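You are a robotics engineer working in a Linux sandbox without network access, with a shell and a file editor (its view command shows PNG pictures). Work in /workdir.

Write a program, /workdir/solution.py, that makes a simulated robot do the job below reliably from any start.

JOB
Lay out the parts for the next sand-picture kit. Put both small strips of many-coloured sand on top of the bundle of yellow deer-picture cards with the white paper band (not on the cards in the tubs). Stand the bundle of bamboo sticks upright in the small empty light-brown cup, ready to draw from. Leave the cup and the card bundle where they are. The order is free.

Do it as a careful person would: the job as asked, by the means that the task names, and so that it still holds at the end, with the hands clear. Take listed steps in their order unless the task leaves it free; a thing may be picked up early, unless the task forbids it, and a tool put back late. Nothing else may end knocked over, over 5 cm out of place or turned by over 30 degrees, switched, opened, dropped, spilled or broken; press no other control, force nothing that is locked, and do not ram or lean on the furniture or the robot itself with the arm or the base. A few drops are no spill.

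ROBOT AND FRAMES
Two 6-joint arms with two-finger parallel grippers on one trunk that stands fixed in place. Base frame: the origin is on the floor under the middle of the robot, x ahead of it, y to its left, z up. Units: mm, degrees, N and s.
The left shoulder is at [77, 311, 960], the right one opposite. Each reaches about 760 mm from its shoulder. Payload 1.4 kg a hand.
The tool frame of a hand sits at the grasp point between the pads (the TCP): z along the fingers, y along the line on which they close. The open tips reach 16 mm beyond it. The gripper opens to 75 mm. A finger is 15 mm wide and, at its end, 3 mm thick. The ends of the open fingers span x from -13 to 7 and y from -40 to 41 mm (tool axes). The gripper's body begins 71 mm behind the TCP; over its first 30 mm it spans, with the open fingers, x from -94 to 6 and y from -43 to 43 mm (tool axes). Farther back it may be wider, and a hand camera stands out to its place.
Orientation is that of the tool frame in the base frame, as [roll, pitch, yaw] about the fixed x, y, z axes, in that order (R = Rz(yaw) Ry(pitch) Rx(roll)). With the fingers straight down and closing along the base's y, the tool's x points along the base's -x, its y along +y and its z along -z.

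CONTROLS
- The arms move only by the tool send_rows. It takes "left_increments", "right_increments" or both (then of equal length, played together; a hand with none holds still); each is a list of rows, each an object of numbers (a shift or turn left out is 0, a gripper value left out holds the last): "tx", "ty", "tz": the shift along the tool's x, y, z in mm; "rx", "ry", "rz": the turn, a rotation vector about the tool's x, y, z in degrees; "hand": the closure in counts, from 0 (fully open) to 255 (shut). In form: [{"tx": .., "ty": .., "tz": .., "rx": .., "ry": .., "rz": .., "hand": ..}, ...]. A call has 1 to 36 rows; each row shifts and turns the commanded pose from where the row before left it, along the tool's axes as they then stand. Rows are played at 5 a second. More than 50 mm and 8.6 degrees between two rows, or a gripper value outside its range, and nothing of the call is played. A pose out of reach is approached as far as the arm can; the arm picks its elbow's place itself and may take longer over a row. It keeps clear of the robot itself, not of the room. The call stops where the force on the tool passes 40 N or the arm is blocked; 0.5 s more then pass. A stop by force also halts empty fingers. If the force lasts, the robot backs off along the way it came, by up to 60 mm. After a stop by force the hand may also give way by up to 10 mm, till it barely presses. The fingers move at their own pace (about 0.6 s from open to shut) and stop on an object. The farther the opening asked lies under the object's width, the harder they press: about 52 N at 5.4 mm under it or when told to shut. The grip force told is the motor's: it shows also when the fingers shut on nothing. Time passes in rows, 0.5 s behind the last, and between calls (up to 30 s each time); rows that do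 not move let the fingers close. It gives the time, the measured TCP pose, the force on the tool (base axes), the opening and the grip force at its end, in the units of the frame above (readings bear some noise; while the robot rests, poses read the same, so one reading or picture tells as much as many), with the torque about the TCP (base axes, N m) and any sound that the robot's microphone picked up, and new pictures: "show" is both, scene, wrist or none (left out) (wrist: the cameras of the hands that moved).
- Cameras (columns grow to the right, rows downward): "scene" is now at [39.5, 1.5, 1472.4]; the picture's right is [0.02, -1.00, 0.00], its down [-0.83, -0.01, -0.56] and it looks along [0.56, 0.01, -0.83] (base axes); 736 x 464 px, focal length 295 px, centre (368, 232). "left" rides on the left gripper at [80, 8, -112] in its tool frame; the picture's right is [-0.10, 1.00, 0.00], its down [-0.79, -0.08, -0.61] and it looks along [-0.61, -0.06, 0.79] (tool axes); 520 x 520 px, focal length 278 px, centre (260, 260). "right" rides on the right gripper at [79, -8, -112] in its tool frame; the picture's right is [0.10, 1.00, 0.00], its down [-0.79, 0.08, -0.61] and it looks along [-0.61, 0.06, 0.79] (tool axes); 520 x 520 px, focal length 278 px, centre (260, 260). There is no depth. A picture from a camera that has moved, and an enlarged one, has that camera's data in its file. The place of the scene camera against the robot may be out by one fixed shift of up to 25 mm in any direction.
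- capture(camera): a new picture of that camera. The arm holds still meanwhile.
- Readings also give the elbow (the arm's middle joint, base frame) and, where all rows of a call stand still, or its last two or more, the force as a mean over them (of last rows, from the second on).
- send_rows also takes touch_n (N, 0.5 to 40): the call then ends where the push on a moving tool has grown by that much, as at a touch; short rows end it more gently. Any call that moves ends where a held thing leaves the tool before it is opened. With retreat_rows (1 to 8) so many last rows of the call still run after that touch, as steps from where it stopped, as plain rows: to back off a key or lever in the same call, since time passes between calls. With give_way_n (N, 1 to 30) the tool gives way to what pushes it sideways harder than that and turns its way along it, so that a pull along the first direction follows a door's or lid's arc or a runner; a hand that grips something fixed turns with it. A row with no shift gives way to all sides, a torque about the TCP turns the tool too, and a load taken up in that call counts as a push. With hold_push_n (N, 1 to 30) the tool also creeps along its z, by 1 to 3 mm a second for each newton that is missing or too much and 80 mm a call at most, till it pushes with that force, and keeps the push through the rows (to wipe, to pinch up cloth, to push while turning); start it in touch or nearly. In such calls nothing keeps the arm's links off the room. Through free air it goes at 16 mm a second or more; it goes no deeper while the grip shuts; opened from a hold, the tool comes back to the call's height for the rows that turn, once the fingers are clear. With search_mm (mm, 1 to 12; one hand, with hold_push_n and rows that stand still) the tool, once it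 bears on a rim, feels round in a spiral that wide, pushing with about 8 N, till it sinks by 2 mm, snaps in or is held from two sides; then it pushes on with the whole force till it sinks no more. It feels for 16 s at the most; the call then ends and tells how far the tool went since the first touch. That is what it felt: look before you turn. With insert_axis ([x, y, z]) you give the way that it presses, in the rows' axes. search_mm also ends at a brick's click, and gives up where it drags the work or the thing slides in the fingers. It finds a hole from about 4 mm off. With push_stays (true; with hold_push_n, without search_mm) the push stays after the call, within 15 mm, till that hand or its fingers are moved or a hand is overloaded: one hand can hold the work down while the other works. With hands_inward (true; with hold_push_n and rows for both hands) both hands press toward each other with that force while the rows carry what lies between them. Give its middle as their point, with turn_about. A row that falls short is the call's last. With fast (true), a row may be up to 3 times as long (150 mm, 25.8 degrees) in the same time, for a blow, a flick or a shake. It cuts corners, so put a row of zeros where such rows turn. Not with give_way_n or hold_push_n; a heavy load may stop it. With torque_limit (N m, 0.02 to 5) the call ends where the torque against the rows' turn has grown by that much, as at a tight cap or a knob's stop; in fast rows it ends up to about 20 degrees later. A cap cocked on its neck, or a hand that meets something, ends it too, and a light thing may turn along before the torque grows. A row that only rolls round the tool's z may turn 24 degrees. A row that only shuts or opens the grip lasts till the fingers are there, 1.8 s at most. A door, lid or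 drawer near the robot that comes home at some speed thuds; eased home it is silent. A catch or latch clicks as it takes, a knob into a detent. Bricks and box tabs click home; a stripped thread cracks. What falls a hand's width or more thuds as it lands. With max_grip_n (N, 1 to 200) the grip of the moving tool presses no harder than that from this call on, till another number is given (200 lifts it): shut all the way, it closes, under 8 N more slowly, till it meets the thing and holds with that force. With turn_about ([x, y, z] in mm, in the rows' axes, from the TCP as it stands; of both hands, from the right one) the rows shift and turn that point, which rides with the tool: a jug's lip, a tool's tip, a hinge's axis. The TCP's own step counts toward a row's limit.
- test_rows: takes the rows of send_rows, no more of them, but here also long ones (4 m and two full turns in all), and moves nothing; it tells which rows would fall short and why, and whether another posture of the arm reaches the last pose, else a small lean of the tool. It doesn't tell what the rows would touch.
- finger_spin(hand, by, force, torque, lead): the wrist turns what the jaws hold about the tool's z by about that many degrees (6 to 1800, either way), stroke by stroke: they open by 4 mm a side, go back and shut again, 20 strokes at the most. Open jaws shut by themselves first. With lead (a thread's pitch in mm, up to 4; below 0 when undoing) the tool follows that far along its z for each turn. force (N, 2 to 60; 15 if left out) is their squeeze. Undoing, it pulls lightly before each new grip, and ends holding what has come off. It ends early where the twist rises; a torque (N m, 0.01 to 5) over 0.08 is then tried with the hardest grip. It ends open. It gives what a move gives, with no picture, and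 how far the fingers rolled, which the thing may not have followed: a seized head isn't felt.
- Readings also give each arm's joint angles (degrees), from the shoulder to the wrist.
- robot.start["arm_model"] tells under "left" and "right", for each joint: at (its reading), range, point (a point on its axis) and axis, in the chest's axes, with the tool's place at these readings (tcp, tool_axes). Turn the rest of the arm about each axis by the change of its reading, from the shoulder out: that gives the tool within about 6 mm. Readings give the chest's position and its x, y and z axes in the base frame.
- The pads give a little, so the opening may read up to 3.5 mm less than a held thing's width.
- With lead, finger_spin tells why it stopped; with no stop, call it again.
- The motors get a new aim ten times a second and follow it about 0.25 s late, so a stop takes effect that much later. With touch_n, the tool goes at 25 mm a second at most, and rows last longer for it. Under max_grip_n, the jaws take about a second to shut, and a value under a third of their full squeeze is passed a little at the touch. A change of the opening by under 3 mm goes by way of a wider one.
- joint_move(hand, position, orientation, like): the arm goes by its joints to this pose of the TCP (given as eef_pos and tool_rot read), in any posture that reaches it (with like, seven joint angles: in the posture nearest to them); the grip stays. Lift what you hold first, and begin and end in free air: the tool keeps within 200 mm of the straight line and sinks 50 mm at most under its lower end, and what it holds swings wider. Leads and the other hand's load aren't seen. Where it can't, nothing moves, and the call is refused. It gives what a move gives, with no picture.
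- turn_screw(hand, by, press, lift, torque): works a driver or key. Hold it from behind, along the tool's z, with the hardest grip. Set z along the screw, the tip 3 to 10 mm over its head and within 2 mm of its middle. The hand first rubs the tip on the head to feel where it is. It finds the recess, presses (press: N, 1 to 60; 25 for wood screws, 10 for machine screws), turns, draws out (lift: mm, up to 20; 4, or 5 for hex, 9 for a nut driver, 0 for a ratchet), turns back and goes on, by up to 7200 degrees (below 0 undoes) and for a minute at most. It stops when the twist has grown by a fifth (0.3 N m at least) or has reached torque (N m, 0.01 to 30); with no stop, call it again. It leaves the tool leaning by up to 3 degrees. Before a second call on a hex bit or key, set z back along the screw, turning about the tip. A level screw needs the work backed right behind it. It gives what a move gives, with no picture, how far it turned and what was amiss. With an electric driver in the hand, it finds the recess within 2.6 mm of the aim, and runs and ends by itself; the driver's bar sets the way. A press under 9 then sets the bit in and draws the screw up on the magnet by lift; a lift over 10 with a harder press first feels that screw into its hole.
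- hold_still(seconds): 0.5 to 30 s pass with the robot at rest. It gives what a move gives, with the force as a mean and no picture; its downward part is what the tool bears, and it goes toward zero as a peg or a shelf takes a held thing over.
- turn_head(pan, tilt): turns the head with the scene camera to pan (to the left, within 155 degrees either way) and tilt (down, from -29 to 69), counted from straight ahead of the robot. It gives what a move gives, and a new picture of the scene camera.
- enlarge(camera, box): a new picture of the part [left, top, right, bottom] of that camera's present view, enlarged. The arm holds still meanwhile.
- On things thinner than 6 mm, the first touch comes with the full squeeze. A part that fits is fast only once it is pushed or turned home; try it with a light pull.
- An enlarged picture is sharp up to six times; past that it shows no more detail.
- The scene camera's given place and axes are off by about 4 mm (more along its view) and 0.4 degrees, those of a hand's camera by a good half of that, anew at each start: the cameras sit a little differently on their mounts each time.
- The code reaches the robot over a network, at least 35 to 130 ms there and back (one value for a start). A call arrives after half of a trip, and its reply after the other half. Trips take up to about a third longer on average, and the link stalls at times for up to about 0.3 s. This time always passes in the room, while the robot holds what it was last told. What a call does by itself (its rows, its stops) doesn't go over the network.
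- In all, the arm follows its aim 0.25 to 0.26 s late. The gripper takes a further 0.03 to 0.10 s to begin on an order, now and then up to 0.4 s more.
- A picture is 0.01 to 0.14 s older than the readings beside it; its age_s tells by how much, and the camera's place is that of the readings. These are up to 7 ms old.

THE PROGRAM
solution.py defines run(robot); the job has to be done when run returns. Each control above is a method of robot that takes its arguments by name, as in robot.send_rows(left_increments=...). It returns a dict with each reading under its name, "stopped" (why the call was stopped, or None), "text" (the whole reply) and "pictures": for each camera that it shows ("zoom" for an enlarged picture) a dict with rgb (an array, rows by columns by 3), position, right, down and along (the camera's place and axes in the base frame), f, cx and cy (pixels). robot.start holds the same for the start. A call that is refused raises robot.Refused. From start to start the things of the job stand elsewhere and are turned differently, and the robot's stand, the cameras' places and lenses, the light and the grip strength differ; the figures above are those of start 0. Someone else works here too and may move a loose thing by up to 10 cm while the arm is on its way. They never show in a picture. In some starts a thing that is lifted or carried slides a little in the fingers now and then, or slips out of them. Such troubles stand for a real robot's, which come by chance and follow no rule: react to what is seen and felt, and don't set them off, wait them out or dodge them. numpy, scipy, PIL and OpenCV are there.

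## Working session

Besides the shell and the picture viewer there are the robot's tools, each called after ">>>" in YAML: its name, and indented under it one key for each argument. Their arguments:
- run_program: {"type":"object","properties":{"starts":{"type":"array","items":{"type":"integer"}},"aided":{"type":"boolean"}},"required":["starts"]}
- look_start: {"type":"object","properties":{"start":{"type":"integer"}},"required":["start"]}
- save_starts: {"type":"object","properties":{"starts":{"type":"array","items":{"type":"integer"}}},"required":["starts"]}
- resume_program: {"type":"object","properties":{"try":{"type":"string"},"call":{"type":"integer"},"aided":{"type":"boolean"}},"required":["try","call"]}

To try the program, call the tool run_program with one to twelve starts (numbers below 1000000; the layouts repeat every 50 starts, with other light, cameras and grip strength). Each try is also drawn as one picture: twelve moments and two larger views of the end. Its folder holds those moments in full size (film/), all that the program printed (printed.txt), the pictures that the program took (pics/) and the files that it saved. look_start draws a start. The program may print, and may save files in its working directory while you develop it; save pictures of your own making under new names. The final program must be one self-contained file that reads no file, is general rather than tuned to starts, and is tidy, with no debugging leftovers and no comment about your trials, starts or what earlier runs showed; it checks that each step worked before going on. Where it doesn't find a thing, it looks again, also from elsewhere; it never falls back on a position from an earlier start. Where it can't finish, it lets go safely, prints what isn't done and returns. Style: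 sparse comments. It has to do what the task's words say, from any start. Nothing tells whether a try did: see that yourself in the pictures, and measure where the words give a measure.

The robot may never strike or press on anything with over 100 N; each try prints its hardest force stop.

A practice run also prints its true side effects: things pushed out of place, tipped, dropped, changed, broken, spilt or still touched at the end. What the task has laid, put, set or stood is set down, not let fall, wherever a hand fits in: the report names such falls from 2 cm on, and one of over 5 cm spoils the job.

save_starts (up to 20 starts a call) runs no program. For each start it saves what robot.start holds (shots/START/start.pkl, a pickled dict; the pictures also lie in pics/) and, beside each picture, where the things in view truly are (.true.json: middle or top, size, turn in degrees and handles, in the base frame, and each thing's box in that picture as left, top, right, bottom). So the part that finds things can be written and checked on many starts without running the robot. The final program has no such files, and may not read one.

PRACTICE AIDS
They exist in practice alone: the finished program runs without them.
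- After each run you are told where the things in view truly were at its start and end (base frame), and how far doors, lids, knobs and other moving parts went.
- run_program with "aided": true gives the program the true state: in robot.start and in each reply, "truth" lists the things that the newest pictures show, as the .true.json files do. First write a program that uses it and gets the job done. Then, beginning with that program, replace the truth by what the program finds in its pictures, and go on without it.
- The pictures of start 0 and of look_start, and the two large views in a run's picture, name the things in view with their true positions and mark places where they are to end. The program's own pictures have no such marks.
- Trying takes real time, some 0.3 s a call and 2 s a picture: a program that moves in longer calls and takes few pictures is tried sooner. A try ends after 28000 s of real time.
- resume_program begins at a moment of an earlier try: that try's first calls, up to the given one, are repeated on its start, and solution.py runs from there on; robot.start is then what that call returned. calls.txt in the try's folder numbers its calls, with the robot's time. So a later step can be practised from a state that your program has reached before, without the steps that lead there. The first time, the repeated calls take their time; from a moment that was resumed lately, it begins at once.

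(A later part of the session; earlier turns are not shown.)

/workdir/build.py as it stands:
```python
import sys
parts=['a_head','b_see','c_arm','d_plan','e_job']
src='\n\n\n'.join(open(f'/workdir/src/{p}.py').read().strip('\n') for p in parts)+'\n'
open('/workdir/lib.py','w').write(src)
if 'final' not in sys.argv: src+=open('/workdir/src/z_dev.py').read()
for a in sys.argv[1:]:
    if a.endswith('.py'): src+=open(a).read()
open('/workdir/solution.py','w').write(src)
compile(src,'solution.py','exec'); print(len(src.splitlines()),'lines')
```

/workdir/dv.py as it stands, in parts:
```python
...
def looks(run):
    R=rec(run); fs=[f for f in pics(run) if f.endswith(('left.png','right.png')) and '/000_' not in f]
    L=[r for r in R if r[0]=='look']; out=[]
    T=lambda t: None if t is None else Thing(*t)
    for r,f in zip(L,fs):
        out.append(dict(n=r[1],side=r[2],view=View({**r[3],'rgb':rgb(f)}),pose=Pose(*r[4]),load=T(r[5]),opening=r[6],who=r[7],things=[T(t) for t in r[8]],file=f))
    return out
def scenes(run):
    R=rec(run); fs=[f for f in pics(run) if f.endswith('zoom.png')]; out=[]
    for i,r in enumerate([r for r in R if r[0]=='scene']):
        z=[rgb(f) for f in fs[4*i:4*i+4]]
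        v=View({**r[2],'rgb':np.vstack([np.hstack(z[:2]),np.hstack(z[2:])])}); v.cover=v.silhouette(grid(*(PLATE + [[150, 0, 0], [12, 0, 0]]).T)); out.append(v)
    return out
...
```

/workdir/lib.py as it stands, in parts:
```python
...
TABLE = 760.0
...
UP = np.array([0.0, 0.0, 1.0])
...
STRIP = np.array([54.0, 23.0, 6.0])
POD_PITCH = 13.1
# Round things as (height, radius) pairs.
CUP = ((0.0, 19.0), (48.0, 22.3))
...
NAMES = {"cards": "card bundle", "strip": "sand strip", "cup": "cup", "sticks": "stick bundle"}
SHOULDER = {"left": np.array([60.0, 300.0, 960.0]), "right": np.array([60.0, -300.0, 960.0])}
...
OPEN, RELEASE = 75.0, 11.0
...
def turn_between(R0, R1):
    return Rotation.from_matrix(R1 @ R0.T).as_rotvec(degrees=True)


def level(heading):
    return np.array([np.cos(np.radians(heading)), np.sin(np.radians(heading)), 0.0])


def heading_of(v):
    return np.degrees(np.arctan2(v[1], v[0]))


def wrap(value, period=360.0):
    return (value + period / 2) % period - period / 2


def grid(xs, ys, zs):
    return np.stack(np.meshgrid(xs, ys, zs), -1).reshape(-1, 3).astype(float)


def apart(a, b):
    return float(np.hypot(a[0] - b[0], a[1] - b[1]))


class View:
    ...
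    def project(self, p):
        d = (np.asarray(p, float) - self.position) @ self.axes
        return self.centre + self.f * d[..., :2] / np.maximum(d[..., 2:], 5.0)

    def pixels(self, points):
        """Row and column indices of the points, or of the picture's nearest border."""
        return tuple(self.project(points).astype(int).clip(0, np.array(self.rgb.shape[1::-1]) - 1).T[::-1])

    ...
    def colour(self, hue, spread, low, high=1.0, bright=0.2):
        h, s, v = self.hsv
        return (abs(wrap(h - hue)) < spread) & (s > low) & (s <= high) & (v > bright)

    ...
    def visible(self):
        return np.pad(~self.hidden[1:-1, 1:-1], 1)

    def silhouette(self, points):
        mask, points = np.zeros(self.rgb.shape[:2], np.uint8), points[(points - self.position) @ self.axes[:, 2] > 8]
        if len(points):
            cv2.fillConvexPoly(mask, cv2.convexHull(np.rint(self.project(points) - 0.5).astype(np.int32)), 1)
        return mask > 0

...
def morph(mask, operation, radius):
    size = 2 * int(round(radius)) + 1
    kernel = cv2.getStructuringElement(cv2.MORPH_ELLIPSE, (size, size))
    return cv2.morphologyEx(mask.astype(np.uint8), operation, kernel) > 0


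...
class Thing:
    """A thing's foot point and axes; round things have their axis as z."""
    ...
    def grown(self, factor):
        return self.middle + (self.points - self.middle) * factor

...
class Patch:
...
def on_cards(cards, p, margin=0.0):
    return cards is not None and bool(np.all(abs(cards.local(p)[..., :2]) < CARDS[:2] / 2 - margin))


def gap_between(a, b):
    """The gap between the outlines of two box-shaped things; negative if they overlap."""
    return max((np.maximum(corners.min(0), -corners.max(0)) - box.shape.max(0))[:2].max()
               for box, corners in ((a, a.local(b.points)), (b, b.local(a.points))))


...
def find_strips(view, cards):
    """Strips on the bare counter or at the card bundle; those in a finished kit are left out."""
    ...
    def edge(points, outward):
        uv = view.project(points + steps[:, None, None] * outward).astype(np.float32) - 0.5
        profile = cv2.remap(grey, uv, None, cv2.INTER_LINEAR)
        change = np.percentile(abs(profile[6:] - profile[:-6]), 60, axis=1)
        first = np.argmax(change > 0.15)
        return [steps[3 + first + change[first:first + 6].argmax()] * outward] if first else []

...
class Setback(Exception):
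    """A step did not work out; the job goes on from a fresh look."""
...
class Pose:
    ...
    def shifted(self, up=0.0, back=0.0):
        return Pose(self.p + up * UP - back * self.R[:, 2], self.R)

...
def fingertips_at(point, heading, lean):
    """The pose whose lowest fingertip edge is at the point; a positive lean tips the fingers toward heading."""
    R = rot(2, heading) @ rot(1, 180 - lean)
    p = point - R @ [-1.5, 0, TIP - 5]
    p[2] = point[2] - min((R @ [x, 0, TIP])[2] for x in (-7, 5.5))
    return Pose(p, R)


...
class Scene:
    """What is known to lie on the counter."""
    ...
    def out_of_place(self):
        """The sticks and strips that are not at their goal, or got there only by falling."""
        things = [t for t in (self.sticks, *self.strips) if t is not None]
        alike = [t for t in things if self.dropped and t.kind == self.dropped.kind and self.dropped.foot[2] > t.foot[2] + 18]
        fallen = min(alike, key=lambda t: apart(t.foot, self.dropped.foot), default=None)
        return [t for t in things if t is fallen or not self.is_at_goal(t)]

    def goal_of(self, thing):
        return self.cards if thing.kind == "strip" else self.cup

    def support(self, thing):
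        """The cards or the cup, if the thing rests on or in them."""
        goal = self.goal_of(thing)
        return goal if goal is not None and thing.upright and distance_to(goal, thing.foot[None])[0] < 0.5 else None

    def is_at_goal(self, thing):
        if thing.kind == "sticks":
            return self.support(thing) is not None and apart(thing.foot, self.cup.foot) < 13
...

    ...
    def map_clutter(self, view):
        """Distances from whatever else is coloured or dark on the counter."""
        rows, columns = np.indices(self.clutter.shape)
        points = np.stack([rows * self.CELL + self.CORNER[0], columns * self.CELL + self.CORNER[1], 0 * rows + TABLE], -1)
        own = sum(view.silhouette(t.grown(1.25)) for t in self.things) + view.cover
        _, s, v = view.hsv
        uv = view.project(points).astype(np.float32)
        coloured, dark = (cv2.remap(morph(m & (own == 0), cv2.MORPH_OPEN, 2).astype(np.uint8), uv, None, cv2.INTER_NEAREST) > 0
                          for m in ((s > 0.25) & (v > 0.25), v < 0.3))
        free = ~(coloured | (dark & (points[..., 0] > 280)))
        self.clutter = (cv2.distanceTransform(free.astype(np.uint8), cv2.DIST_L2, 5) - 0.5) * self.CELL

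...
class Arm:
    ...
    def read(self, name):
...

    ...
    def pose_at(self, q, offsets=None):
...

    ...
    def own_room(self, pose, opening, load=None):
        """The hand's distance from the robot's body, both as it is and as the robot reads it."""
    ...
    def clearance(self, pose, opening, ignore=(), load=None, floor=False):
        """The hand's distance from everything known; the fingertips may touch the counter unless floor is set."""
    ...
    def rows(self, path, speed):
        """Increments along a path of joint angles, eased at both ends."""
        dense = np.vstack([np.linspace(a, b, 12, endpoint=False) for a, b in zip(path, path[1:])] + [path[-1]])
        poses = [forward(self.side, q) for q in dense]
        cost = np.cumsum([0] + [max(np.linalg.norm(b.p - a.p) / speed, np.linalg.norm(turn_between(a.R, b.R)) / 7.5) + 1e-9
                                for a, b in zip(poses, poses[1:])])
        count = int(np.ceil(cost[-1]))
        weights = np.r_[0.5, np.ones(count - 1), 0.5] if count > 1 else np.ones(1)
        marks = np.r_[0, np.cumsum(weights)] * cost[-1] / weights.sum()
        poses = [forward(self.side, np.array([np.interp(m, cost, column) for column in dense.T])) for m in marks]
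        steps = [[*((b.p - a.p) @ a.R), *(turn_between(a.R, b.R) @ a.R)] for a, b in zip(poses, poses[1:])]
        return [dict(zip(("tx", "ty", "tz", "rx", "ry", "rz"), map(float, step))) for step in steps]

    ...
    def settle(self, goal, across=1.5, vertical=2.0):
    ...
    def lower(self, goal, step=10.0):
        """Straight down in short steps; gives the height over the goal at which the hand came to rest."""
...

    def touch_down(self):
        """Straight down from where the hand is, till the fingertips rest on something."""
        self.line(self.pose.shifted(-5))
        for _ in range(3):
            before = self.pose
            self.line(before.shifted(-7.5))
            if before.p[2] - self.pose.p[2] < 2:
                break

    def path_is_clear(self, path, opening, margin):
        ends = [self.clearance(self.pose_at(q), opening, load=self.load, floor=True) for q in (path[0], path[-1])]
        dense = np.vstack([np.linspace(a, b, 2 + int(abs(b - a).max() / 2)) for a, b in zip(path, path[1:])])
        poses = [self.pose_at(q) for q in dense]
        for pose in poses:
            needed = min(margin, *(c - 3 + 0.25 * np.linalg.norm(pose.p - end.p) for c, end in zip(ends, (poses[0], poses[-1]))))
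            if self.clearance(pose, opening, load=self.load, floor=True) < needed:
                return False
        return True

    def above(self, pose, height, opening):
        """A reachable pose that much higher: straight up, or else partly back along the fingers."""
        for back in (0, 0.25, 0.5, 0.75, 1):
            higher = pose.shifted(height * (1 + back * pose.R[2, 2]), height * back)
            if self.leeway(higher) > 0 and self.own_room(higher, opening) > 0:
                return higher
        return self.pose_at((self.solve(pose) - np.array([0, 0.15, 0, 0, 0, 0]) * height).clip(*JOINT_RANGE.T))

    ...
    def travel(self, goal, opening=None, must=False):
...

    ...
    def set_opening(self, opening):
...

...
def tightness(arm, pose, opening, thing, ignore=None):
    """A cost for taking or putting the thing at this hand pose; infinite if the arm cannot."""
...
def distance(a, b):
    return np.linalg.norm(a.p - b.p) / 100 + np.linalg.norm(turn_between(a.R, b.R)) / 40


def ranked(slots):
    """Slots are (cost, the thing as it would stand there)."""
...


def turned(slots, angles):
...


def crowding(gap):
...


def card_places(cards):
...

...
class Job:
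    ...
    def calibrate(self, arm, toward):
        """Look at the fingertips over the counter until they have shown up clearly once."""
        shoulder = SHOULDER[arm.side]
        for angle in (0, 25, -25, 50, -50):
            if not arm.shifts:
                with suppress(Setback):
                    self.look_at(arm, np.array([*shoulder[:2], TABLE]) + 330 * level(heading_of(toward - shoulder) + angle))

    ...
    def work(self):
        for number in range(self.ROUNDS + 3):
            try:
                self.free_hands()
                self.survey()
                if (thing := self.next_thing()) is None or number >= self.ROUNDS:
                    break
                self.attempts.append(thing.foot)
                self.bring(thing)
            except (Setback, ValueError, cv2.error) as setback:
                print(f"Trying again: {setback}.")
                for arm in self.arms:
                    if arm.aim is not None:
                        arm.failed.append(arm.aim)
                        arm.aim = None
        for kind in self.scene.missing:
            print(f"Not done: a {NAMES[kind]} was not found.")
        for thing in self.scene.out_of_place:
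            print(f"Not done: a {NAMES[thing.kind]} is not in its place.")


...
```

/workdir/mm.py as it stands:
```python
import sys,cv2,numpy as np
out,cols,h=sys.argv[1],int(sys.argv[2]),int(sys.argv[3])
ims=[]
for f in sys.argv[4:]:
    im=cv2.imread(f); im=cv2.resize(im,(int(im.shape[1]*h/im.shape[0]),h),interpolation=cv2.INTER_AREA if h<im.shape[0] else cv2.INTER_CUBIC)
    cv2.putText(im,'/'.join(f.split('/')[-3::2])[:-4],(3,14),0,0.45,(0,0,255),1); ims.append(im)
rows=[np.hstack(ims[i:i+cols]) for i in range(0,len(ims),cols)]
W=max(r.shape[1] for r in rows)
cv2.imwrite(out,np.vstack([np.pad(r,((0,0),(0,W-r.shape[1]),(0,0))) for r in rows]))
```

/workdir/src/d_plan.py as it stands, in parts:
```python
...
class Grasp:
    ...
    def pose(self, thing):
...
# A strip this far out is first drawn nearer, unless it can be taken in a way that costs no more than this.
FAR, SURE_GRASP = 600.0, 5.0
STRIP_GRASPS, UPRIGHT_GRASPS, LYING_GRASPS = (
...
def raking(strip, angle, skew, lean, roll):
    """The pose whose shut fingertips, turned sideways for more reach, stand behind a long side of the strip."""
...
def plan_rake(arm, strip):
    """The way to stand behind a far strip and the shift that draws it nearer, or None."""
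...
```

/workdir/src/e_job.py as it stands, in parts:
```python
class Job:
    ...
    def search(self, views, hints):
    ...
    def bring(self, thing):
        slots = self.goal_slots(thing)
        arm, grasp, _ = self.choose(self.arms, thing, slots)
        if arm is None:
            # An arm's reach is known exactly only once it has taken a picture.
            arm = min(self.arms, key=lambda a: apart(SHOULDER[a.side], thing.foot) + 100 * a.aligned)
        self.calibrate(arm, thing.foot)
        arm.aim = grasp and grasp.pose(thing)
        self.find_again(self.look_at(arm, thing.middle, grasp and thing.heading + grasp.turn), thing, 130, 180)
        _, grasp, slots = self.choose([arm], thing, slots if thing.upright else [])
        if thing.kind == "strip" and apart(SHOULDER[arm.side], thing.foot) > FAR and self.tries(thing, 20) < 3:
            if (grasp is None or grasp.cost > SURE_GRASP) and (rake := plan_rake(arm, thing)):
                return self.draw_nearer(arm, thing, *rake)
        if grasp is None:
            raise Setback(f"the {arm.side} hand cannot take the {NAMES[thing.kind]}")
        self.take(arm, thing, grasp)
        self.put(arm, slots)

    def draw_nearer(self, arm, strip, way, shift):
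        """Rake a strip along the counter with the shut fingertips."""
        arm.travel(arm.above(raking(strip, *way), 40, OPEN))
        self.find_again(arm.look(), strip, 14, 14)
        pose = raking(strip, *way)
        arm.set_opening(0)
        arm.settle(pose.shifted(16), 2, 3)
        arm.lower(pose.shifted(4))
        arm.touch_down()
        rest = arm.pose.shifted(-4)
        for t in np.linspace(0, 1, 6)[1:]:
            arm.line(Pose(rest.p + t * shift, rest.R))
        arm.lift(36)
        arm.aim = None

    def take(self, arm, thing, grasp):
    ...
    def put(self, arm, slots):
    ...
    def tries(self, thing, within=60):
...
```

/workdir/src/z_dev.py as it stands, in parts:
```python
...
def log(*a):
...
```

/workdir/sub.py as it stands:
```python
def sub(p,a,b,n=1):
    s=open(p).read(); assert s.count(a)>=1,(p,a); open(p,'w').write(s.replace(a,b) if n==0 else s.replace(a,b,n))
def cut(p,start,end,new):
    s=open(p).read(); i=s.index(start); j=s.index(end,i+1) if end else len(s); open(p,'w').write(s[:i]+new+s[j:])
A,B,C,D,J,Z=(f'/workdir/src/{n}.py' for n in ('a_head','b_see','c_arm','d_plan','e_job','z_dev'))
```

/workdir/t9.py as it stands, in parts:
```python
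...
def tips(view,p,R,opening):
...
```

```bash
cd /workdir && cat > t36.py <<'E'
import sys,re,glob
for f in sorted(glob.glob(f'runs/{sys.argv[1]}*/log.txt')):
    print('==',f); L=open(f).read().splitlines()
    for i,l in enumerate(L):
        if 'plan_rake' in l and 'None' not in l:
            before=[x[23:].strip() for x in L[max(i-7,0):i] if 'truth sand' in x]
            j=i+1; tips=[]; after=[]
            while j<len(L) and 'plan ' not in L[j]:
                if 'draw_nearer>line' in L[j] or 'touch_down' in L[j]: tips.append(re.search(r'tip(\S+)',L[j])[1])
                if 'SETBACK' in L[j]: print('   ',L[j])
                if 'survey' in L[j]: after=[]
                if 'truth sand' in L[j]: after.append(L[j][23:].strip())
                j+=1
            print(l.strip(),tips); print('     ',before,'->',after)
E
python3 t36.py 031; grep -B7 SETBACK runs/031_start122/log.txt | cut -c1-220; grep -E "truth card|plan |find_cards" runs/031_start123/log.txt | cut -c1-150
```

```text
== runs/031_start100/log.txt
plan_rake ((90, -30, 28, -90), array([-69.8,   4.8,  -0. ])) 0.1s ['3.0', '1.8', '1.9', '2.7', '2.9', '3.0', '2.2']
      ['[612.0, 49.0, 763.0] -66.0 0'] -> ['[635.0, 292.0, 763.0] -120.0 0', '[547.0, 48.0, 763.0] -72.0 0']
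plan_rake ((90, 15, 28, 90), array([-67.6,  18.3,  -0. ])) 0.1s ['3.8', '-0.1', '-0.4', '0.8', '0.6', '1.4', '1.3', '1.3']
      ['[438.0, 125.0, 783.0] -12.0 0'] -> ['[579.0, 311.0, 763.0] -116.0 0', '[438.0, 125.0, 783.0] -12.0 0']
== runs/031_start104/log.txt
plan_rake ((270, 0, 32, -90), array([-60.6, -35.1,  -0. ])) 0.0s ['1.2', '0.9', '3.0', '3.9', '4.1', '4.5', '4.6']
      ['[628.0, -29.0, 763.0] 118.0 0'] -> ['[506.0, 349.0, 763.0] 132.0 0', '[573.0, -61.0, 763.0] 117.0 0']
plan_rake ((270, -30, 48, 90), array([-70. ,   0.7,  -0. ])) 0.1s ['1.0', '1.7', '3.2', '3.7', '4.7', '4.7', '5.3']
      ['[573.0, -61.0, 763.0] 117.0 0'] -> ['[506.0, 349.0, 763.0] 132.0 0', '[520.0, -62.0, 763.0] 122.0 0']
== runs/031_start114/log.txt
plan_rake ((90, -15, 32, -90), array([-69.9,  -3.4,  -0. ])) 0.0s ['2.3', '-0.4', '-0.9', '1.0', '1.3', '1.9', '1.3', '1.7']
      ['[641.0, 153.0, 763.0] 154.0 0', '[647.0, 61.0, 763.0] -74.0 0'] -> ['[641.0, 153.0, 763.0] 154.0 0', '[580.0, 55.0, 763.0] -76.0 0']
plan_rake ((90, -15, 28, 90), array([-70. ,  -1.1,  -0. ])) 0.0s ['1.5', '1.5', '2.6', '3.1', '3.7', '3.6', '4.0']
      ['[580.0, 55.0, 763.0] -76.0 0'] -> ['[641.0, 153.0, 763.0] 154.0 0', '[517.0, 55.0, 763.0] -78.0 0']
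== runs/031_start115/log.txt
plan_rake ((270, 0, 40, 90), array([-66.2, -22.7,  -0. ])) 0.0s ['1.7', '0.5', '2.0', '2.1', '2.7', '2.2', '2.2']
      ['[644.0, 120.0, 763.0] 108.0 0', '[322.0, -2.0, 783.0] -80.0 0'] -> ['[583.0, 103.0, 763.0] 101.0 0', '[322.0, -2.0, 783.0] -80.0 0']
== runs/031_start122/log.txt
plan_rake ((90, -15, 44, -90), array([-68.3,  15.3,  -0. ])) 0.1s ['6.6', '0.7', '0.5', '1.3', '2.6', '3.4', '3.8', '4.6']
      ['[654.0, 6.0, 763.0] -89.0 0'] -> ['[622.0, 98.0, 763.0] 120.0 0', '[598.0, 17.0, 763.0] -91.0 0']
plan_rake ((270, -30, 28, -90), array([-70. ,   0.7,  -0. ])) 0.0s ['0.3', '0.3', '1.4', '1.5', '0.8', '0.1', '0.4']
      ['[622.0, 98.0, 763.0] 120.0 0', '[598.0, 17.0, 763.0] -91.0 0'] -> ['[561.0, 89.0, 763.0] 116.0 0', '[598.0, 17.0, 763.0] -91.0 0']
      !! SETBACK in find_again the sand strip is not where it was
plan_rake ((90, -15, 32, -90), array([-67.7,  17.7,  -0. ])) 0.0s []
      ['[598.0, 17.0, 763.0] -91.0 0'] -> ['[382.0, -38.0, 783.0] 173.0 0', '[598.0, 17.0, 763.0] -91.0 0']
      !! SETBACK in find_again the sand strip is not where it was
plan_rake ((90, 15, 32, 90), array([-67.5, -18.4,  -0. ])) 0.0s []
      ['[598.0, 17.0, 763.0] -91.0 0'] -> ['[382.0, -38.0, 783.0] 173.0 0', '[598.0, 17.0, 763.0] -91.0 0']
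== runs/031_start123/log.txt
plan_rake ((270, 0, 28, -90), array([-46.2,  52.6,  -0. ])) 0.0s ['1.4', '0.9', '2.2', '1.6', '1.8', '2.2', '2.2']
      ['[581.0, 75.0, 763.0] 39.0 0'] -> ['[667.0, 157.0, 763.0] 73.0 0', '[538.0, 119.0, 763.0] 36.0 0']
plan_rake ((270, 0, 32, 90), array([-67.4,  18.9,  -0. ])) 0.0s ['2.4', '1.2', '2.5', '3.9', '4.0', '4.0', '4.5']
      ['[667.0, 157.0, 763.0] 73.0 0', '[420.0, 5.0, 783.0] -122.0 0'] -> ['[610.0, 175.0, 763.0] 75.0 0', '[420.0, 5.0, 783.0] -122.0 0']
119 t202 l bring>draw_nearer>travel                 via0 p[595.    0.3 820.1] err[ 2.3 -0.4  4.9] tip46.6 F[ 2.3 -0.4  2.2] o74.6
      truth sand strip [382.0, -38.0, 783.0] 173.0 0
      truth card bundle [381.0, -60.0, 770.0] -96.0 0
      truth sand strip [598.0, 17.0, 763.0] -91.0 0
      truth stick bundle [387.0, -202.0, 796.0] 139.0 0
120 look#11 o74.6 aligned=True off[  0.2   0.1  -0.1  -3.3   1.1   1.5 -36.2  -7.9   1.1] p[594.4  -0.5 821.1] shift[-3.4 -2.4  2.4] n5 0.2s
     find_strips []
  !! SETBACK in find_again the sand strip is not where it was
--
129 t222 r bring>draw_nearer>travel                 via0 p[595.1  11.2 816.8] err[ 2.5 -3.   1.6] tip43.2 F[-9.8 -3.7 -0.4] o75.0
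      truth sand strip [382.0, -38.0, 783.0] 173.0 0
      truth card bundle [381.0, -60.0, 770.0] -96.0 0
      truth sand strip [598.0, 17.0, 763.0] -91.0 0
      truth stick bundle [387.0, -202.0, 796.0] 139.0 0
130 look#13 o75.0 aligned=True off[ -0.1  -0.2  -0.1  -1.8   0.3  -0.6 -29.5  -8.5  -1. ] p[595.   10.9 817.5] shift[ 2.3  1.3 -3.1] n4 0.2s
     find_strips []
  !! SETBACK in find_again the sand strip is not where it was
      truth card bundle [452.0, 43.0, 770.0] -28.0 0
     find_cards cards [451.5  62.7 760. ] h152 z[  0.   0. 100.] sc0.95 seen1.03 0.4s
     plan 24 slots ('right', Grasp(cost=0.1024, width=30.0, spare=36, turn=15, lean=8, ahead=0, height=49, skew=0.0)) 0.5s
      truth card bundle [452.0, 43.0, 770.0] -28.0 0
     plan 24 slots ('right', Grasp(cost=0.1024, width=30.0, spare=36, turn=15, lean=8, ahead=0, height=49, skew=0.0)) 0.5s
      truth card bundle [452.0, 43.0, 770.0] -28.0 0
      truth card bundle [452.0, 43.0, 770.0] -28.0 0
      truth card bundle [452.0, 43.0, 770.0] -28.0 0
     find_cards cards [451.4  62.7 760. ] h152 z[  0.   0. 100.] sc0.99 seen1.03 0.3s
     plan 850 slots ('left', Grasp(cost=4.006198347107438, width=np.float64(54.0), spare=20, turn=270, lean=27, ahead=0, height=0.5, skew=0)) 0.5s
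      truth card bundle [452.0, 43.0, 770.0] -28.0 0
     plan 850 slots ('left', Grasp(cost=4.006198347107438, width=np.float64(54.0), spare=20, turn=270, lean=27, ahead=0, height=0.5, skew=0)) 0.2s
      truth card bundle [452.0, 43.0, 770.0] -28.0 0
      truth card bundle [444.0, -7.0, 770.0] -31.0 0
     find_cards cards [443.6  13.  760. ] h149 z[  0.   0. 100.] sc0.96 seen1.03 0.4s
     plan 850 slots ('left', Grasp(cost=0.4648760330578512, width=np.float64(23.0), spare=20, turn=0, lean=15, ahead=0, height=0.5, skew=0)) 0.1s
      truth card bundle [444.0, -7.0, 770.0] -31.0 0
     plan 850 slots ('left', Grasp(cost=0.4648760330578512, width=np.float64(23.0), spare=20, turn=0, lean=15, ahead=0, height=0.5, skew=0)) 0.1s
      truth card bundle [444.0, -7.0, 770.0] -31.0 0
      truth card bundle [444.0, -7.0, 770.0] -31.0 0
     find_cards cards [447.2  13.1 760. ] h149 z[  0.   0. 100.] sc1.00 seen0.86 0.2s
      truth card bundle [444.0, -7.0, 770.0] -31.0 0
     find_cards cards [443.7  13.2 760. ] h148 z[  0.   0. 100.] sc0.99 seen1.02 0.4s
     plan 278 slots ('left', Grasp(cost=5.177685950413224, width=np.float64(54.0), spare=20, turn=270, lean=36, ahead=0, height=0.5, skew=0)) 0.2s
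      truth card bundle [444.0, -7.0, 770.0] -31.0 0
     plan 278 slots ('left', Grasp(cost=5.177685950413224, width=np.float64(54.0), spare=20, turn=270, lean=36, ahead=0, height=0.5, skew=0)) 0.1s
      truth card bundle [444.0, -7.0, 770.0] -31.0 0
      truth card bundle [444.0, -7.0, 770.0] -31.0 0
     find_cards cards [443.8  13.2 760. ] h148 z[  0.   0. 100.] sc0.99 seen1.02 0.3s
     plan 278 slots ('left', Grasp(cost=4.006198347107438, width=np.float64(54.0), spare=20, turn=270, lean=27, ahead=0, height=0.5, skew=0)) 0.1s
      truth card bundle [444.0, -7.0, 770.0] -31.0 0
     plan 278 slots ('left', Grasp(cost=4.006198347107438, width=np.float64(54.0), spare=20, turn=270, lean=27, ahead=0, height=0.5, skew=0)) 0.1s
      truth card bundle [444.0, -7.0, 770.0] -31.0 0
      truth card bundle [444.0, -7.0, 770.0] -31.0 0
     find_cards cards [444.8  14.6 760. ] h149 z[  0.   0. 100.] sc1.00 seen0.66 0.2s
      truth card bundle [444.0, -7.0, 770.0] -31.0 0
     find_cards cards [443.7  13.2 760. ] h148 z[  0.   0. 100.] sc0.99 seen1.02 0.3s
```

```bash
cd /workdir && python3 - <<'E'
from dv import *
L=looks('031_start122')
print([ (l['n'],l['file'][-14:]) for l in L if 'draw' in l['who']])
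import os
os.system('python3 mm.py v/m.png 4 400 '+' '.join(l['file'] for l in L if 'draw' in l['who']))
E
grep -A22 "plan_rake" runs/031_start123/log.txt | grep -v "truth s" | head -24 | cut -c1-190
```

```text
[(42, 's/051_left.png'), (67, 's/083_left.png'), (120, 's/144_left.png'), (130, '/155_right.png')]
     plan_rake ((270, 0, 28, -90), array([-46.2,  52.6,  -0. ])) 0.0s
 40 t69 l bring>draw_nearer>travel                 via0 p[591.4  80.2 816.9] err[-0.6 -1.8  1.4] tip42.8 F[-11.7   3.1   0.2] o74.9
      truth card bundle [452.0, 43.0, 770.0] -28.0 0
 41 look#4 o74.9 aligned=True off[-0.8 -0.1 -0.3 -1.5 -1.9  3.9 -6.1 22.9 -0.8] p[590.2  82.1 816.4] shift[1.3 3.1 0.7] n2 0.2s
     find_strips ['strip [584.   94.5 760. ] h38 z[  0.   0. 100.] sc1.01 seen1.00', 'strip [666.6 177.7 760. ] h73 z[  0.   0. 100.] sc0.93 seen1.00']
 43 t73 l bring>draw_nearer>settle>line            via0 p[589.   79.9 791.9] err[-2.7 -0.8  0.4] tip17.8 F[-1.1  0.4  1.4] o0.3
 44 t74 l bring>draw_nearer>settle>line            via0 p[588.9  81.1 789.7] err[-2.8  0.4 -1.9] tip15.5 F[-11.9   3.3   0.8] o0.3
 45 t75 l bring>draw_nearer>settle>line            via0 p[590.7  80.5 791.4] err[-1.  -0.2 -0.1] tip17.2 F[-14.6   4.3   1.9] o0.3
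 46 t76 l bring>draw_nearer>lower>line             via0 p[588.5  80.7 776.6] err[-3.3  0.  -3. ] tip2.4 F[-8.2  2.3  1.4] o0.3
     lowered to -3.0
 47 t77 l bring>draw_nearer>touch_down>line        via0 p[588.6  80.5 775.6] err[ 0.1 -0.2  4. ] tip1.4 F[ 2.6 -0.5  3.6] o0.3
 48 t78 l bring>draw_nearer>touch_down>line        via0 p[588.3  80.3 775.1] err[-0.3 -0.2  7. ] tip0.9 F[-2.4  0.6  4.6] o0.3
 49 t79 l bring>draw_nearer>line                   via0 p[585.1  86.9 776.2] err[ 6.  -3.9  5.1] tip2.2 F[14.  -3.6 -1.4] o0.3
 50 t81 l bring>draw_nearer>line                   via0 p[573.7  97.1 775.6] err[ 3.9 -4.2  4.5] tip1.6 F[ 5.7 -3.5 -0.3] o0.3
 51 t82 l bring>draw_nearer>line                   via0 p[565.1 108.4 775.7] err[ 4.5 -3.4  4.6] tip1.8 F[ 5.6 -1.4 -0.5] o0.3
 52 t83 l bring>draw_nearer>line                   via0 p[556.2 119.1 776.1] err[ 4.8 -3.3  5. ] tip2.2 F[ 5.7 -2.2  0.1] o0.3
 53 t85 l bring>draw_nearer>line                   via0 p[545.7 130.5 776.2] err[ 3.6 -2.4  5.1] tip2.2 F[ 9.4 -1.8 -1.1] o0.3
 54 t86 l bring>draw_nearer>lift                   via1 p[539.4 132.  804. ] err[-6.3  1.5 -8.2] tip29.7 F[ 6.4 -1.1 -3.6] o0.3
 55 t92 l survey>park>travel                       via0 p[  28.6  542.5 1049.5] err[-0.6 -3.8 12.7] tip272.7 F[1.2 2.3 3.3] o0.3
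--
     plan_rake ((270, 0, 32, 90), array([-67.4,  18.9,  -0. ])) 0.0s
 90 t154 l bring>draw_nearer>travel                 via0 p[683.3 176.4 816.9] err[ 1.6 -1.2  1.8] tip43.4 F[-8.9  3.6  1. ] o74.9
      truth card bundle [444.0, -7.0, 770.0] -31.0 0
 91 look#9 o74.9 aligned=True off[  0.1   0.3  -0.5  -1.5  -1.4   4.6 -11.   16.6   1.8] p[680.8 178.  816. ] shift[1.1 3.1 0.6] n3 0.2s
```

View /workdir/v/m.png

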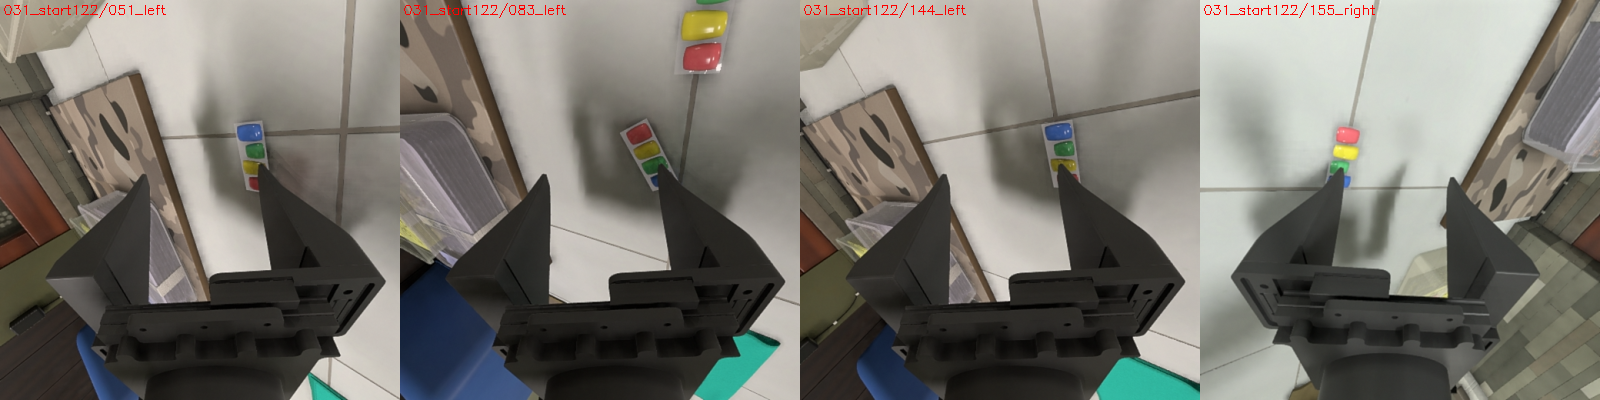

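View /workdir/runs/031_start123/film.png

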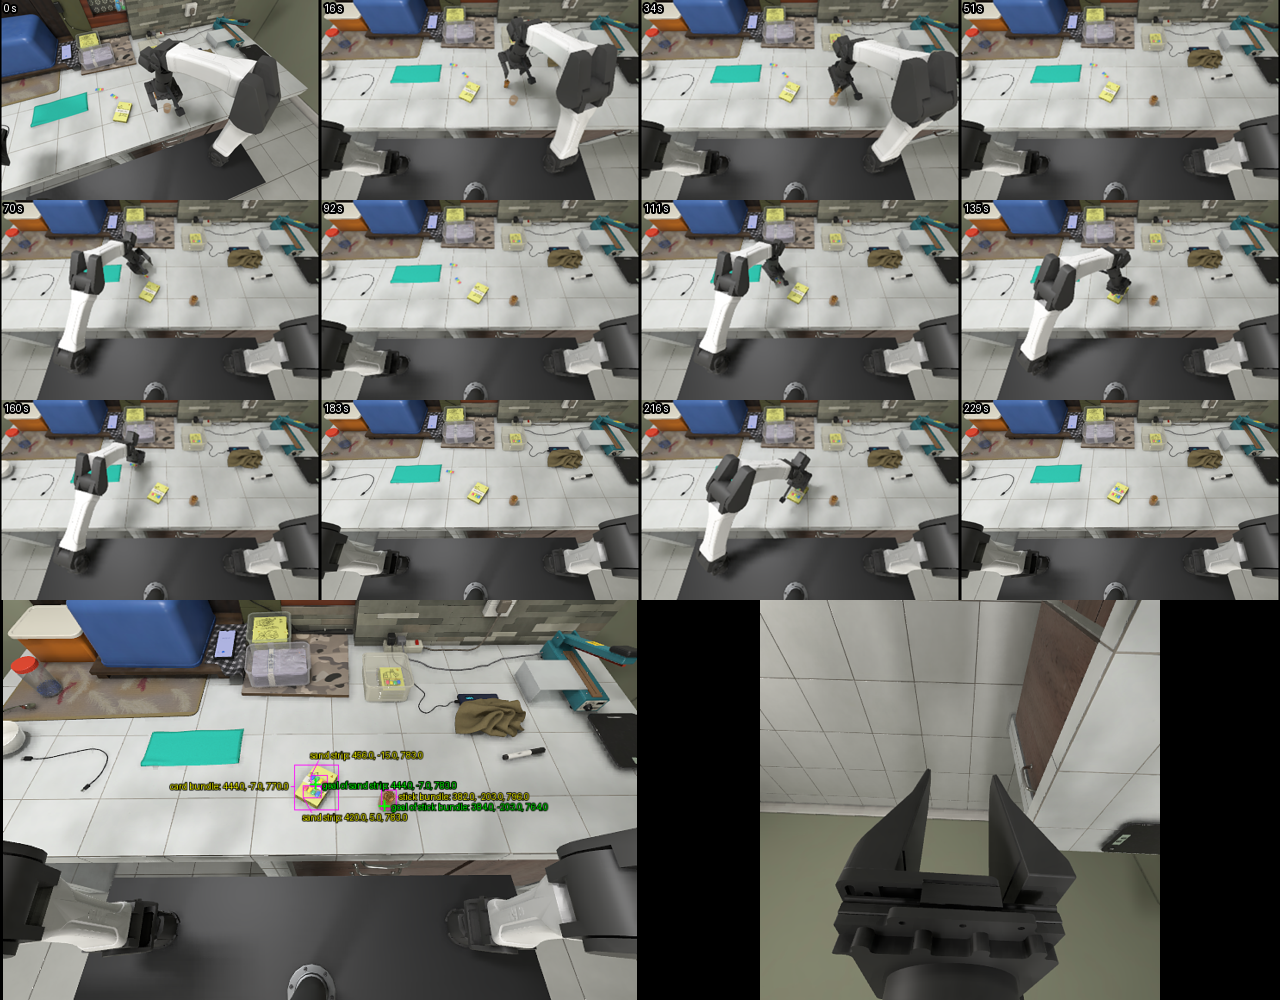

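```bash
cd /workdir && python3 - <<'E'
from sub import *
cut(J,'        if thing.kind == "strip" and apart(SHOULDER[arm.side], thing.foot) > FAR','    def draw_nearer','''        far = apart(SHOULDER[arm.side], thing.foot) > FAR
        doubtful = grasp is None or (far and grasp.cost > SURE_GRASP and self.tries(thing, 20) < 3)
        if thing.kind == "strip" and doubtful and (rake := plan_rake(arm, thing)):
            self.draw_nearer(arm, thing, *rake)
        elif grasp is not None:
            self.take(arm, thing, grasp)
            self.put(arm, slots)
        else:
            raise Setback(f"the {arm.side} hand cannot take the {NAMES[thing.kind]}")

''')
sub(J,'''        arm.travel(arm.above(raking(strip, *way), 40, OPEN))
''','''        arm.set_opening(0)
        arm.travel(arm.above(raking(strip, *way), 40, 0))
''')
sub(J,'''        arm.set_opening(0)
        arm.settle(pose.shifted(16), 2, 3)
        arm.lower(pose.shifted(4))
        arm.touch_down()
        rest''','''        arm.settle(pose.shifted(16), 2, 3)
        arm.touch_down(pose)
        rest''')
sub(J,'''            arm.lower(pose.shifted(4))
            arm.touch_down()
''','''            arm.touch_down(pose)
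''')
sub(C,'''    def touch_down(self):
        """Straight down from where the hand is, till the fingertips rest on something."""
''','''    def touch_down(self, goal):
        """Straight down to about the goal, till the fingertips rest on something."""
        self.lower(goal.shifted(4))
''')
sub(D,'FAR, SURE_GRASP = 600.0, 5.0','FAR, SURE_GRASP = 600.0, 5.5')
E
for f in src/[a-e]_*.py; do awk -v f=$f 'length>120 {print f":"FNR": "$0}' $f; done
```

```text
src/b_see.py:363:             if known is not None and apart(known.foot, cards.foot) < 8 and abs(wrap(known.heading - cards.heading, 180)) < 8:
src/b_see.py:431:     masks = (morph(view.colour(hue, spread, 0.25), cv2.MORPH_CLOSE, 3) for hue, spread in ((354, 16), (132, 24), (218, 18)))
src/b_see.py:497:     sides = [s for sign in (1, -1) for s in edge(shift + grid(x - np.arange(4, 20, 2), [sign * y], [z]), level(90 * sign))]
src/c_arm.py:53: FINGER = np.array([[x, y, z] for z, back, thick in ((16, -7, 3), (10, -13, 4), (4, -18, 5), (-4, -25, 7), (-13, -33, 11),
src/c_arm.py:82:     shoulders = [np.maximum(np.hypot(*(points - s)[:, :2].T) - 60, abs(points[:, 2] - 950) - 100) for s in SHOULDER.values()]
src/c_arm.py:110:         return [kind for kind in ("cards", "cup", "sticks") if getattr(self, kind) is None] + ["strip"] * (2 - len(self.strips))
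src/c_arm.py:116:         alike = [t for t in things if self.dropped and t.kind == self.dropped.kind and self.dropped.foot[2] > t.foot[2] + 18]
src/c_arm.py:131:         return on_cards(self.cards, thing.points, -6) and all(gap_between(thing, s) > -5 for s in self.strips if s is not thing)
src/c_arm.py:161:             self.strips += [s for s in find_strips(view, self.cards) if all(apart(s.foot, t.foot) > 14 for t in self.strips)]
src/c_arm.py:169:         points = np.stack([rows * self.CELL + self.CORNER[0], columns * self.CELL + self.CORNER[1], 0 * rows + TABLE], -1)
src/c_arm.py:173:         coloured, dark = (cv2.remap(morph(m & (own == 0), cv2.MORPH_OPEN, 2).astype(np.uint8), uv, None, cv2.INTER_NEAREST) > 0
src/c_arm.py:179:         cells = np.rint((points[..., :2] - self.CORNER) / self.CELL).astype(int).clip(0, np.array(self.clutter.shape) - 1)
src/c_arm.py:249:         cost = np.cumsum([0] + [max(np.linalg.norm(b.p - a.p) / speed, np.linalg.norm(turn_between(a.R, b.R)) / 7.5) + 1e-9
src/c_arm.py:331:             needed = min(margin, *(c - 3 + 0.25 * np.linalg.norm(pose.p - end.p) for c, end in zip(ends, (poses[0], poses[-1]))))
src/d_plan.py:19:         return fingertips_at(thing.foot + self.ahead * level(heading) + self.height * UP, heading + self.skew, self.lean)
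src/d_plan.py:74:             room = min(room, arm.clearance(higher, opening, (thing, support, ignore)), arm.own_room(higher, opening, load))
src/d_plan.py:99:     for angle, u, v in product(range(0, 180, 15), (0, -7, 7, -14, 14, -21, 21, -28, 28, -35, 35, -42, 42), (0, -9, 9, -18, 18, -24, 24)):
src/d_plan.py:111:     slots = ranked((cost + sum(crowding(gap_between(slot, s)) for s in lying), slot) for cost, slot in card_places(scene.cards))
src/d_plan.py:141:     cells = {tuple(np.rint((a + (b - a) * t)[:2] / 25) * 25) for a, b in product(scene.places, repeat=2) for t in (0, 0.25, 0.5)}
src/d_plan.py:145:     slots = turned([(cost, Thing(thing.kind, p, np.eye(3))) for cost, p in spots[:25] + spots[25::4]], range(0, 360, 30))
src/d_plan.py:179:         cost = grasp.cost + apart(SHOULDER[arm.side], thing.foot) / 1000 + tightness(arm, grasp.pose(thing), grasp.opening, thing)
src/e_job.py:39:         points.sort(key=lambda p: apart(p, middle) + 400 * visible[views[0].pixels(p + grid((-60, 0, 60), (-60, 0, 60), [0]))].mean())
src/e_job.py:68:                     self.look_at(arm, np.array([*shoulder[:2], TABLE]) + 330 * level(heading_of(toward - shoulder) + angle))
src/e_job.py:76:         if found and apart(found.foot, thing.foot) < within and np.linalg.norm(turn_between(found.axes, thing.axes)) <= angle:
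src/e_job.py:176:             scene.strips = [s for s in scene.strips if s not in strips] + [s for s in seen if scene.support(s) is not None]
```

```bash
cd /workdir && python3 - <<'E'
from sub import *
sub(B,'''            if known is not None and apart(known.foot, cards.foot) < 8 and abs(wrap(known.heading - cards.heading, 180)) < 8:
''','''            if known and apart(known.foot, cards.foot) < 8 and abs(wrap(known.heading - cards.heading, 180)) < 8:
''')
sub(B,'''    masks = (morph(view.colour(hue, spread, 0.25), cv2.MORPH_CLOSE, 3) for hue, spread in ((354, 16), (132, 24), (218, 18)))
''','''    masks = (morph(view.colour(hue, spread, 0.25), cv2.MORPH_CLOSE, 3) for hue, spread in POD_HUES)
''')
sub(A,'POD_PITCH = 13.1\n','POD_PITCH, POD_HUES = 13.1, ((354, 16), (132, 24), (218, 18))\n')
sub(B,'''    sides = [s for sign in (1, -1) for s in edge(shift + grid(x - np.arange(4, 20, 2), [sign * y], [z]), level(90 * sign))]
''','''    xs = x - np.arange(4, 20, 2)
    sides = [s for sign in (1, -1) for s in edge(shift + grid(xs, [sign * y], [z]), level(90 * sign))]
''')
cut(C,'FINGER = np.array','BODY = ','''PROFILE = ((16, -7, 3), (10, -13, 4), (4, -18, 5), (-4, -25, 7), (-13, -33, 11), (-24, -42, 17), (-37, -60, 26),
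           (-48, -96, 27), (-58, -96, 27))
FINGER = np.vstack([grid(np.linspace(back, 6, 2 + (6 - back) // 12), (0, thick), [z]) for z, back, thick in PROFILE])
''')
sub(C,'''    shoulders = [np.maximum(np.hypot(*(points - s)[:, :2].T) - 60, abs(points[:, 2] - 950) - 100) for s in SHOULDER.values()]
''','''    beyond = abs(points[:, 2] - 950) - 100
    shoulders = [np.maximum(np.hypot(*(points - s)[:, :2].T) - 60, beyond) for s in SHOULDER.values()]
''')
sub(C,'''        return [kind for kind in ("cards", "cup", "sticks") if getattr(self, kind) is None] + ["strip"] * (2 - len(self.strips))
''','''        kinds = [kind for kind in ("cards", "cup", "sticks") if getattr(self, kind) is None]
        return kinds + ["strip"] * (2 - len(self.strips))
''')
cut(C,'        things = [t for t in (self.sticks, *self.strips) if t is not None]','    def goal_of','''        things, dropped = [t for t in (self.sticks, *self.strips) if t is not None], self.dropped
        alike = [t for t in things if dropped and t.kind == dropped.kind and dropped.foot[2] > t.foot[2] + 18]
        fallen = min(alike, key=lambda t: apart(t.foot, dropped.foot), default=None)
        return [t for t in things if t is fallen or not self.is_at_goal(t)]

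''')
sub(C,'''        return on_cards(self.cards, thing.points, -6) and all(gap_between(thing, s) > -5 for s in self.strips if s is not thing)
''','''        alone = all(gap_between(thing, s) > -5 for s in self.strips if s is not thing)
        return alone and on_cards(self.cards, thing.points, -6)
''')
sub(C,'''            self.strips += [s for s in find_strips(view, self.cards) if all(apart(s.foot, t.foot) > 14 for t in self.strips)]
''','''            seen = find_strips(view, self.cards)
            self.strips += [s for s in seen if all(apart(s.foot, t.foot) > 14 for t in self.strips)]
''')
cut(C,'        rows, columns = np.indices','        free = ~(','''        cells = np.moveaxis(np.indices(self.clutter.shape), 0, -1)
        points = np.insert(cells * self.CELL + self.CORNER, 2, TABLE, -1)
        own = sum(view.silhouette(t.grown(1.25)) for t in self.things) + view.cover
        _, s, v = view.hsv
        uv = view.project(points).astype(np.float32)
        masks = (morph(mask & (own == 0), cv2.MORPH_OPEN, 2) for mask in ((s > 0.25) & (v > 0.25), v < 0.3))
        coloured, dark = (cv2.remap(mask.astype(np.uint8), uv, None, cv2.INTER_NEAREST) > 0 for mask in masks)
''')
sub(C,'''        cells = np.rint((points[..., :2] - self.CORNER) / self.CELL).astype(int).clip(0, np.array(self.clutter.shape) - 1)
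''','''        cells = np.rint((points[..., :2] - self.CORNER) / self.CELL).astype(int)
        cells = cells.clip(0, np.array(self.clutter.shape) - 1)
''')
cut(C,'        cost = np.cumsum([0] + [max(','        count = int(','''        cost = np.cumsum([0] + [max(np.linalg.norm(b.p - a.p) / speed, angle_between(a.R, b.R) / 7.5) + 1e-9
                                for a, b in zip(poses, poses[1:])])
''')
sub(A,'''def level(''','''def angle_between(R0, R1):
    return np.linalg.norm(turn_between(R0, R1))


def level(''')
sub(D,'np.linalg.norm(turn_between(a.R, b.R)) / 40','angle_between(a.R, b.R) / 40')
sub(J,'np.linalg.norm(turn_between(found.axes, thing.axes)) <= angle','angle_between(found.axes, thing.axes) <= angle')
cut(C,'        ends = [self.clearance(self.pose_at(q)','    def above','''        def room(pose):
            return self.clearance(pose, opening, load=self.load, floor=True)

        dense = np.vstack([np.linspace(a, b, 2 + int(abs(b - a).max() / 2)) for a, b in zip(path, path[1:])])
        poses = [self.pose_at(q) for q in dense]
        ends = [(pose.p, room(pose) - 3) for pose in (poses[0], poses[-1])]
        return all(room(pose) >= min(margin, *(least + np.linalg.norm(pose.p - p) / 4 for p, least in ends))
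                   for pose in poses)

''')
sub(D,'''        return fingertips_at(thing.foot + self.ahead * level(heading) + self.height * UP, heading + self.skew, self.lean)
''','''        point = thing.foot + self.ahead * level(heading) + self.height * UP
        return fingertips_at(point, heading + self.skew, self.lean)
''')
sub(D,'''            room = min(room, arm.clearance(higher, opening, (thing, support, ignore)), arm.own_room(higher, opening, load))
''','''            room = min(room, arm.clearance(higher, opening, (thing, support, ignore)),
                       arm.own_room(higher, opening, load))
''')
sub(D,'''    for angle, u, v in product(range(0, 180, 15), (0, -7, 7, -14, 14, -21, 21, -28, 28, -35, 35, -42, 42), (0, -9, 9, -18, 18, -24, 24)):
''','''    for angle, u, v in product(range(0, 180, 15), sorted(range(-42, 43, 7), key=abs), (0, -9, 9, -18, 18, -24, 24)):
''')
sub(D,'''    slots = ranked((cost + sum(crowding(gap_between(slot, s)) for s in lying), slot) for cost, slot in card_places(scene.cards))
''','''    slots = card_places(scene.cards)
    slots = ranked((cost + sum(crowding(gap_between(slot, s)) for s in lying), slot) for cost, slot in slots)
''')
sub(D,'''    cells = {tuple(np.rint((a + (b - a) * t)[:2] / 25) * 25) for a, b in product(scene.places, repeat=2) for t in (0, 0.25, 0.5)}
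''','''    between = [a + (b - a) * t for a, b, t in product(scene.places, scene.places, (0, 0.25, 0.5))]
    cells = {tuple(np.rint(p[:2] / 25) * 25) for p in between}
''')
sub(D,'''    slots = turned([(cost, Thing(thing.kind, p, np.eye(3))) for cost, p in spots[:25] + spots[25::4]], range(0, 360, 30))
''','''    slots = [(cost, Thing(thing.kind, p, np.eye(3))) for cost, p in spots[:25] + spots[25::4]]
    slots = turned(slots, range(0, 360, 30))
''')
sub(D,'''        cost = grasp.cost + apart(SHOULDER[arm.side], thing.foot) / 1000 + tightness(arm, grasp.pose(thing), grasp.opening, thing)
''','''        cost = grasp.cost + apart(SHOULDER[arm.side], thing.foot) / 1000
        cost += tightness(arm, grasp.pose(thing), grasp.opening, thing)
''')
sub(J,'''        points.sort(key=lambda p: apart(p, middle) + 400 * visible[views[0].pixels(p + grid((-60, 0, 60), (-60, 0, 60), [0]))].mean())
''','''        around = grid((-60, 0, 60), (-60, 0, 60), [0])
        points.sort(key=lambda p: apart(p, middle) + 400 * visible[views[0].pixels(p + around)].mean())
''')
sub(J,'''        shoulder = SHOULDER[arm.side]
        for angle in (0, 25''','''        below = np.array([*SHOULDER[arm.side][:2], TABLE])
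        for angle in (0, 25''')
sub(J,'''np.array([*shoulder[:2], TABLE]) + 330 * level(heading_of(toward - shoulder) + angle)''','''below + 330 * level(heading_of(toward - below) + angle)''')
sub(J,'''            scene.strips = [s for s in scene.strips if s not in strips] + [s for s in seen if scene.support(s) is not None]
''','''            scene.strips = [s for s in scene.strips if s not in strips] + [s for s in seen if scene.support(s)]
''')
sub(J,'(Setback, ValueError, cv2.error)','(Setback, ValueError, IndexError, cv2.error)')
E
python3 build.py; awk 'length>120' lib.py; python3 - <<'E'
import sys; sys.path.insert(0,'/workdir')
import numpy as np, lib
ns={}; src='\n\n\n'.join(open(f'/workdir/src_v2/{p}.py').read() for p in ['a_head','b_see','c_arm','d_plan','e_job'])
import types; old=types.ModuleType('old'); sys.modules['old']=old; exec(src,old.__dict__)
print(sorted(map(tuple,old.FINGER))==sorted(map(tuple,lib.FINGER)))
from dv import scenes
v=scenes('029_start122')[0]
a,b=old.Scene(),lib.Scene(); a.map_clutter(v); b.map_clutter(v); print(abs(a.clutter-b.clutter).max())
E
```

```text
1611 lines
True
0.0
```

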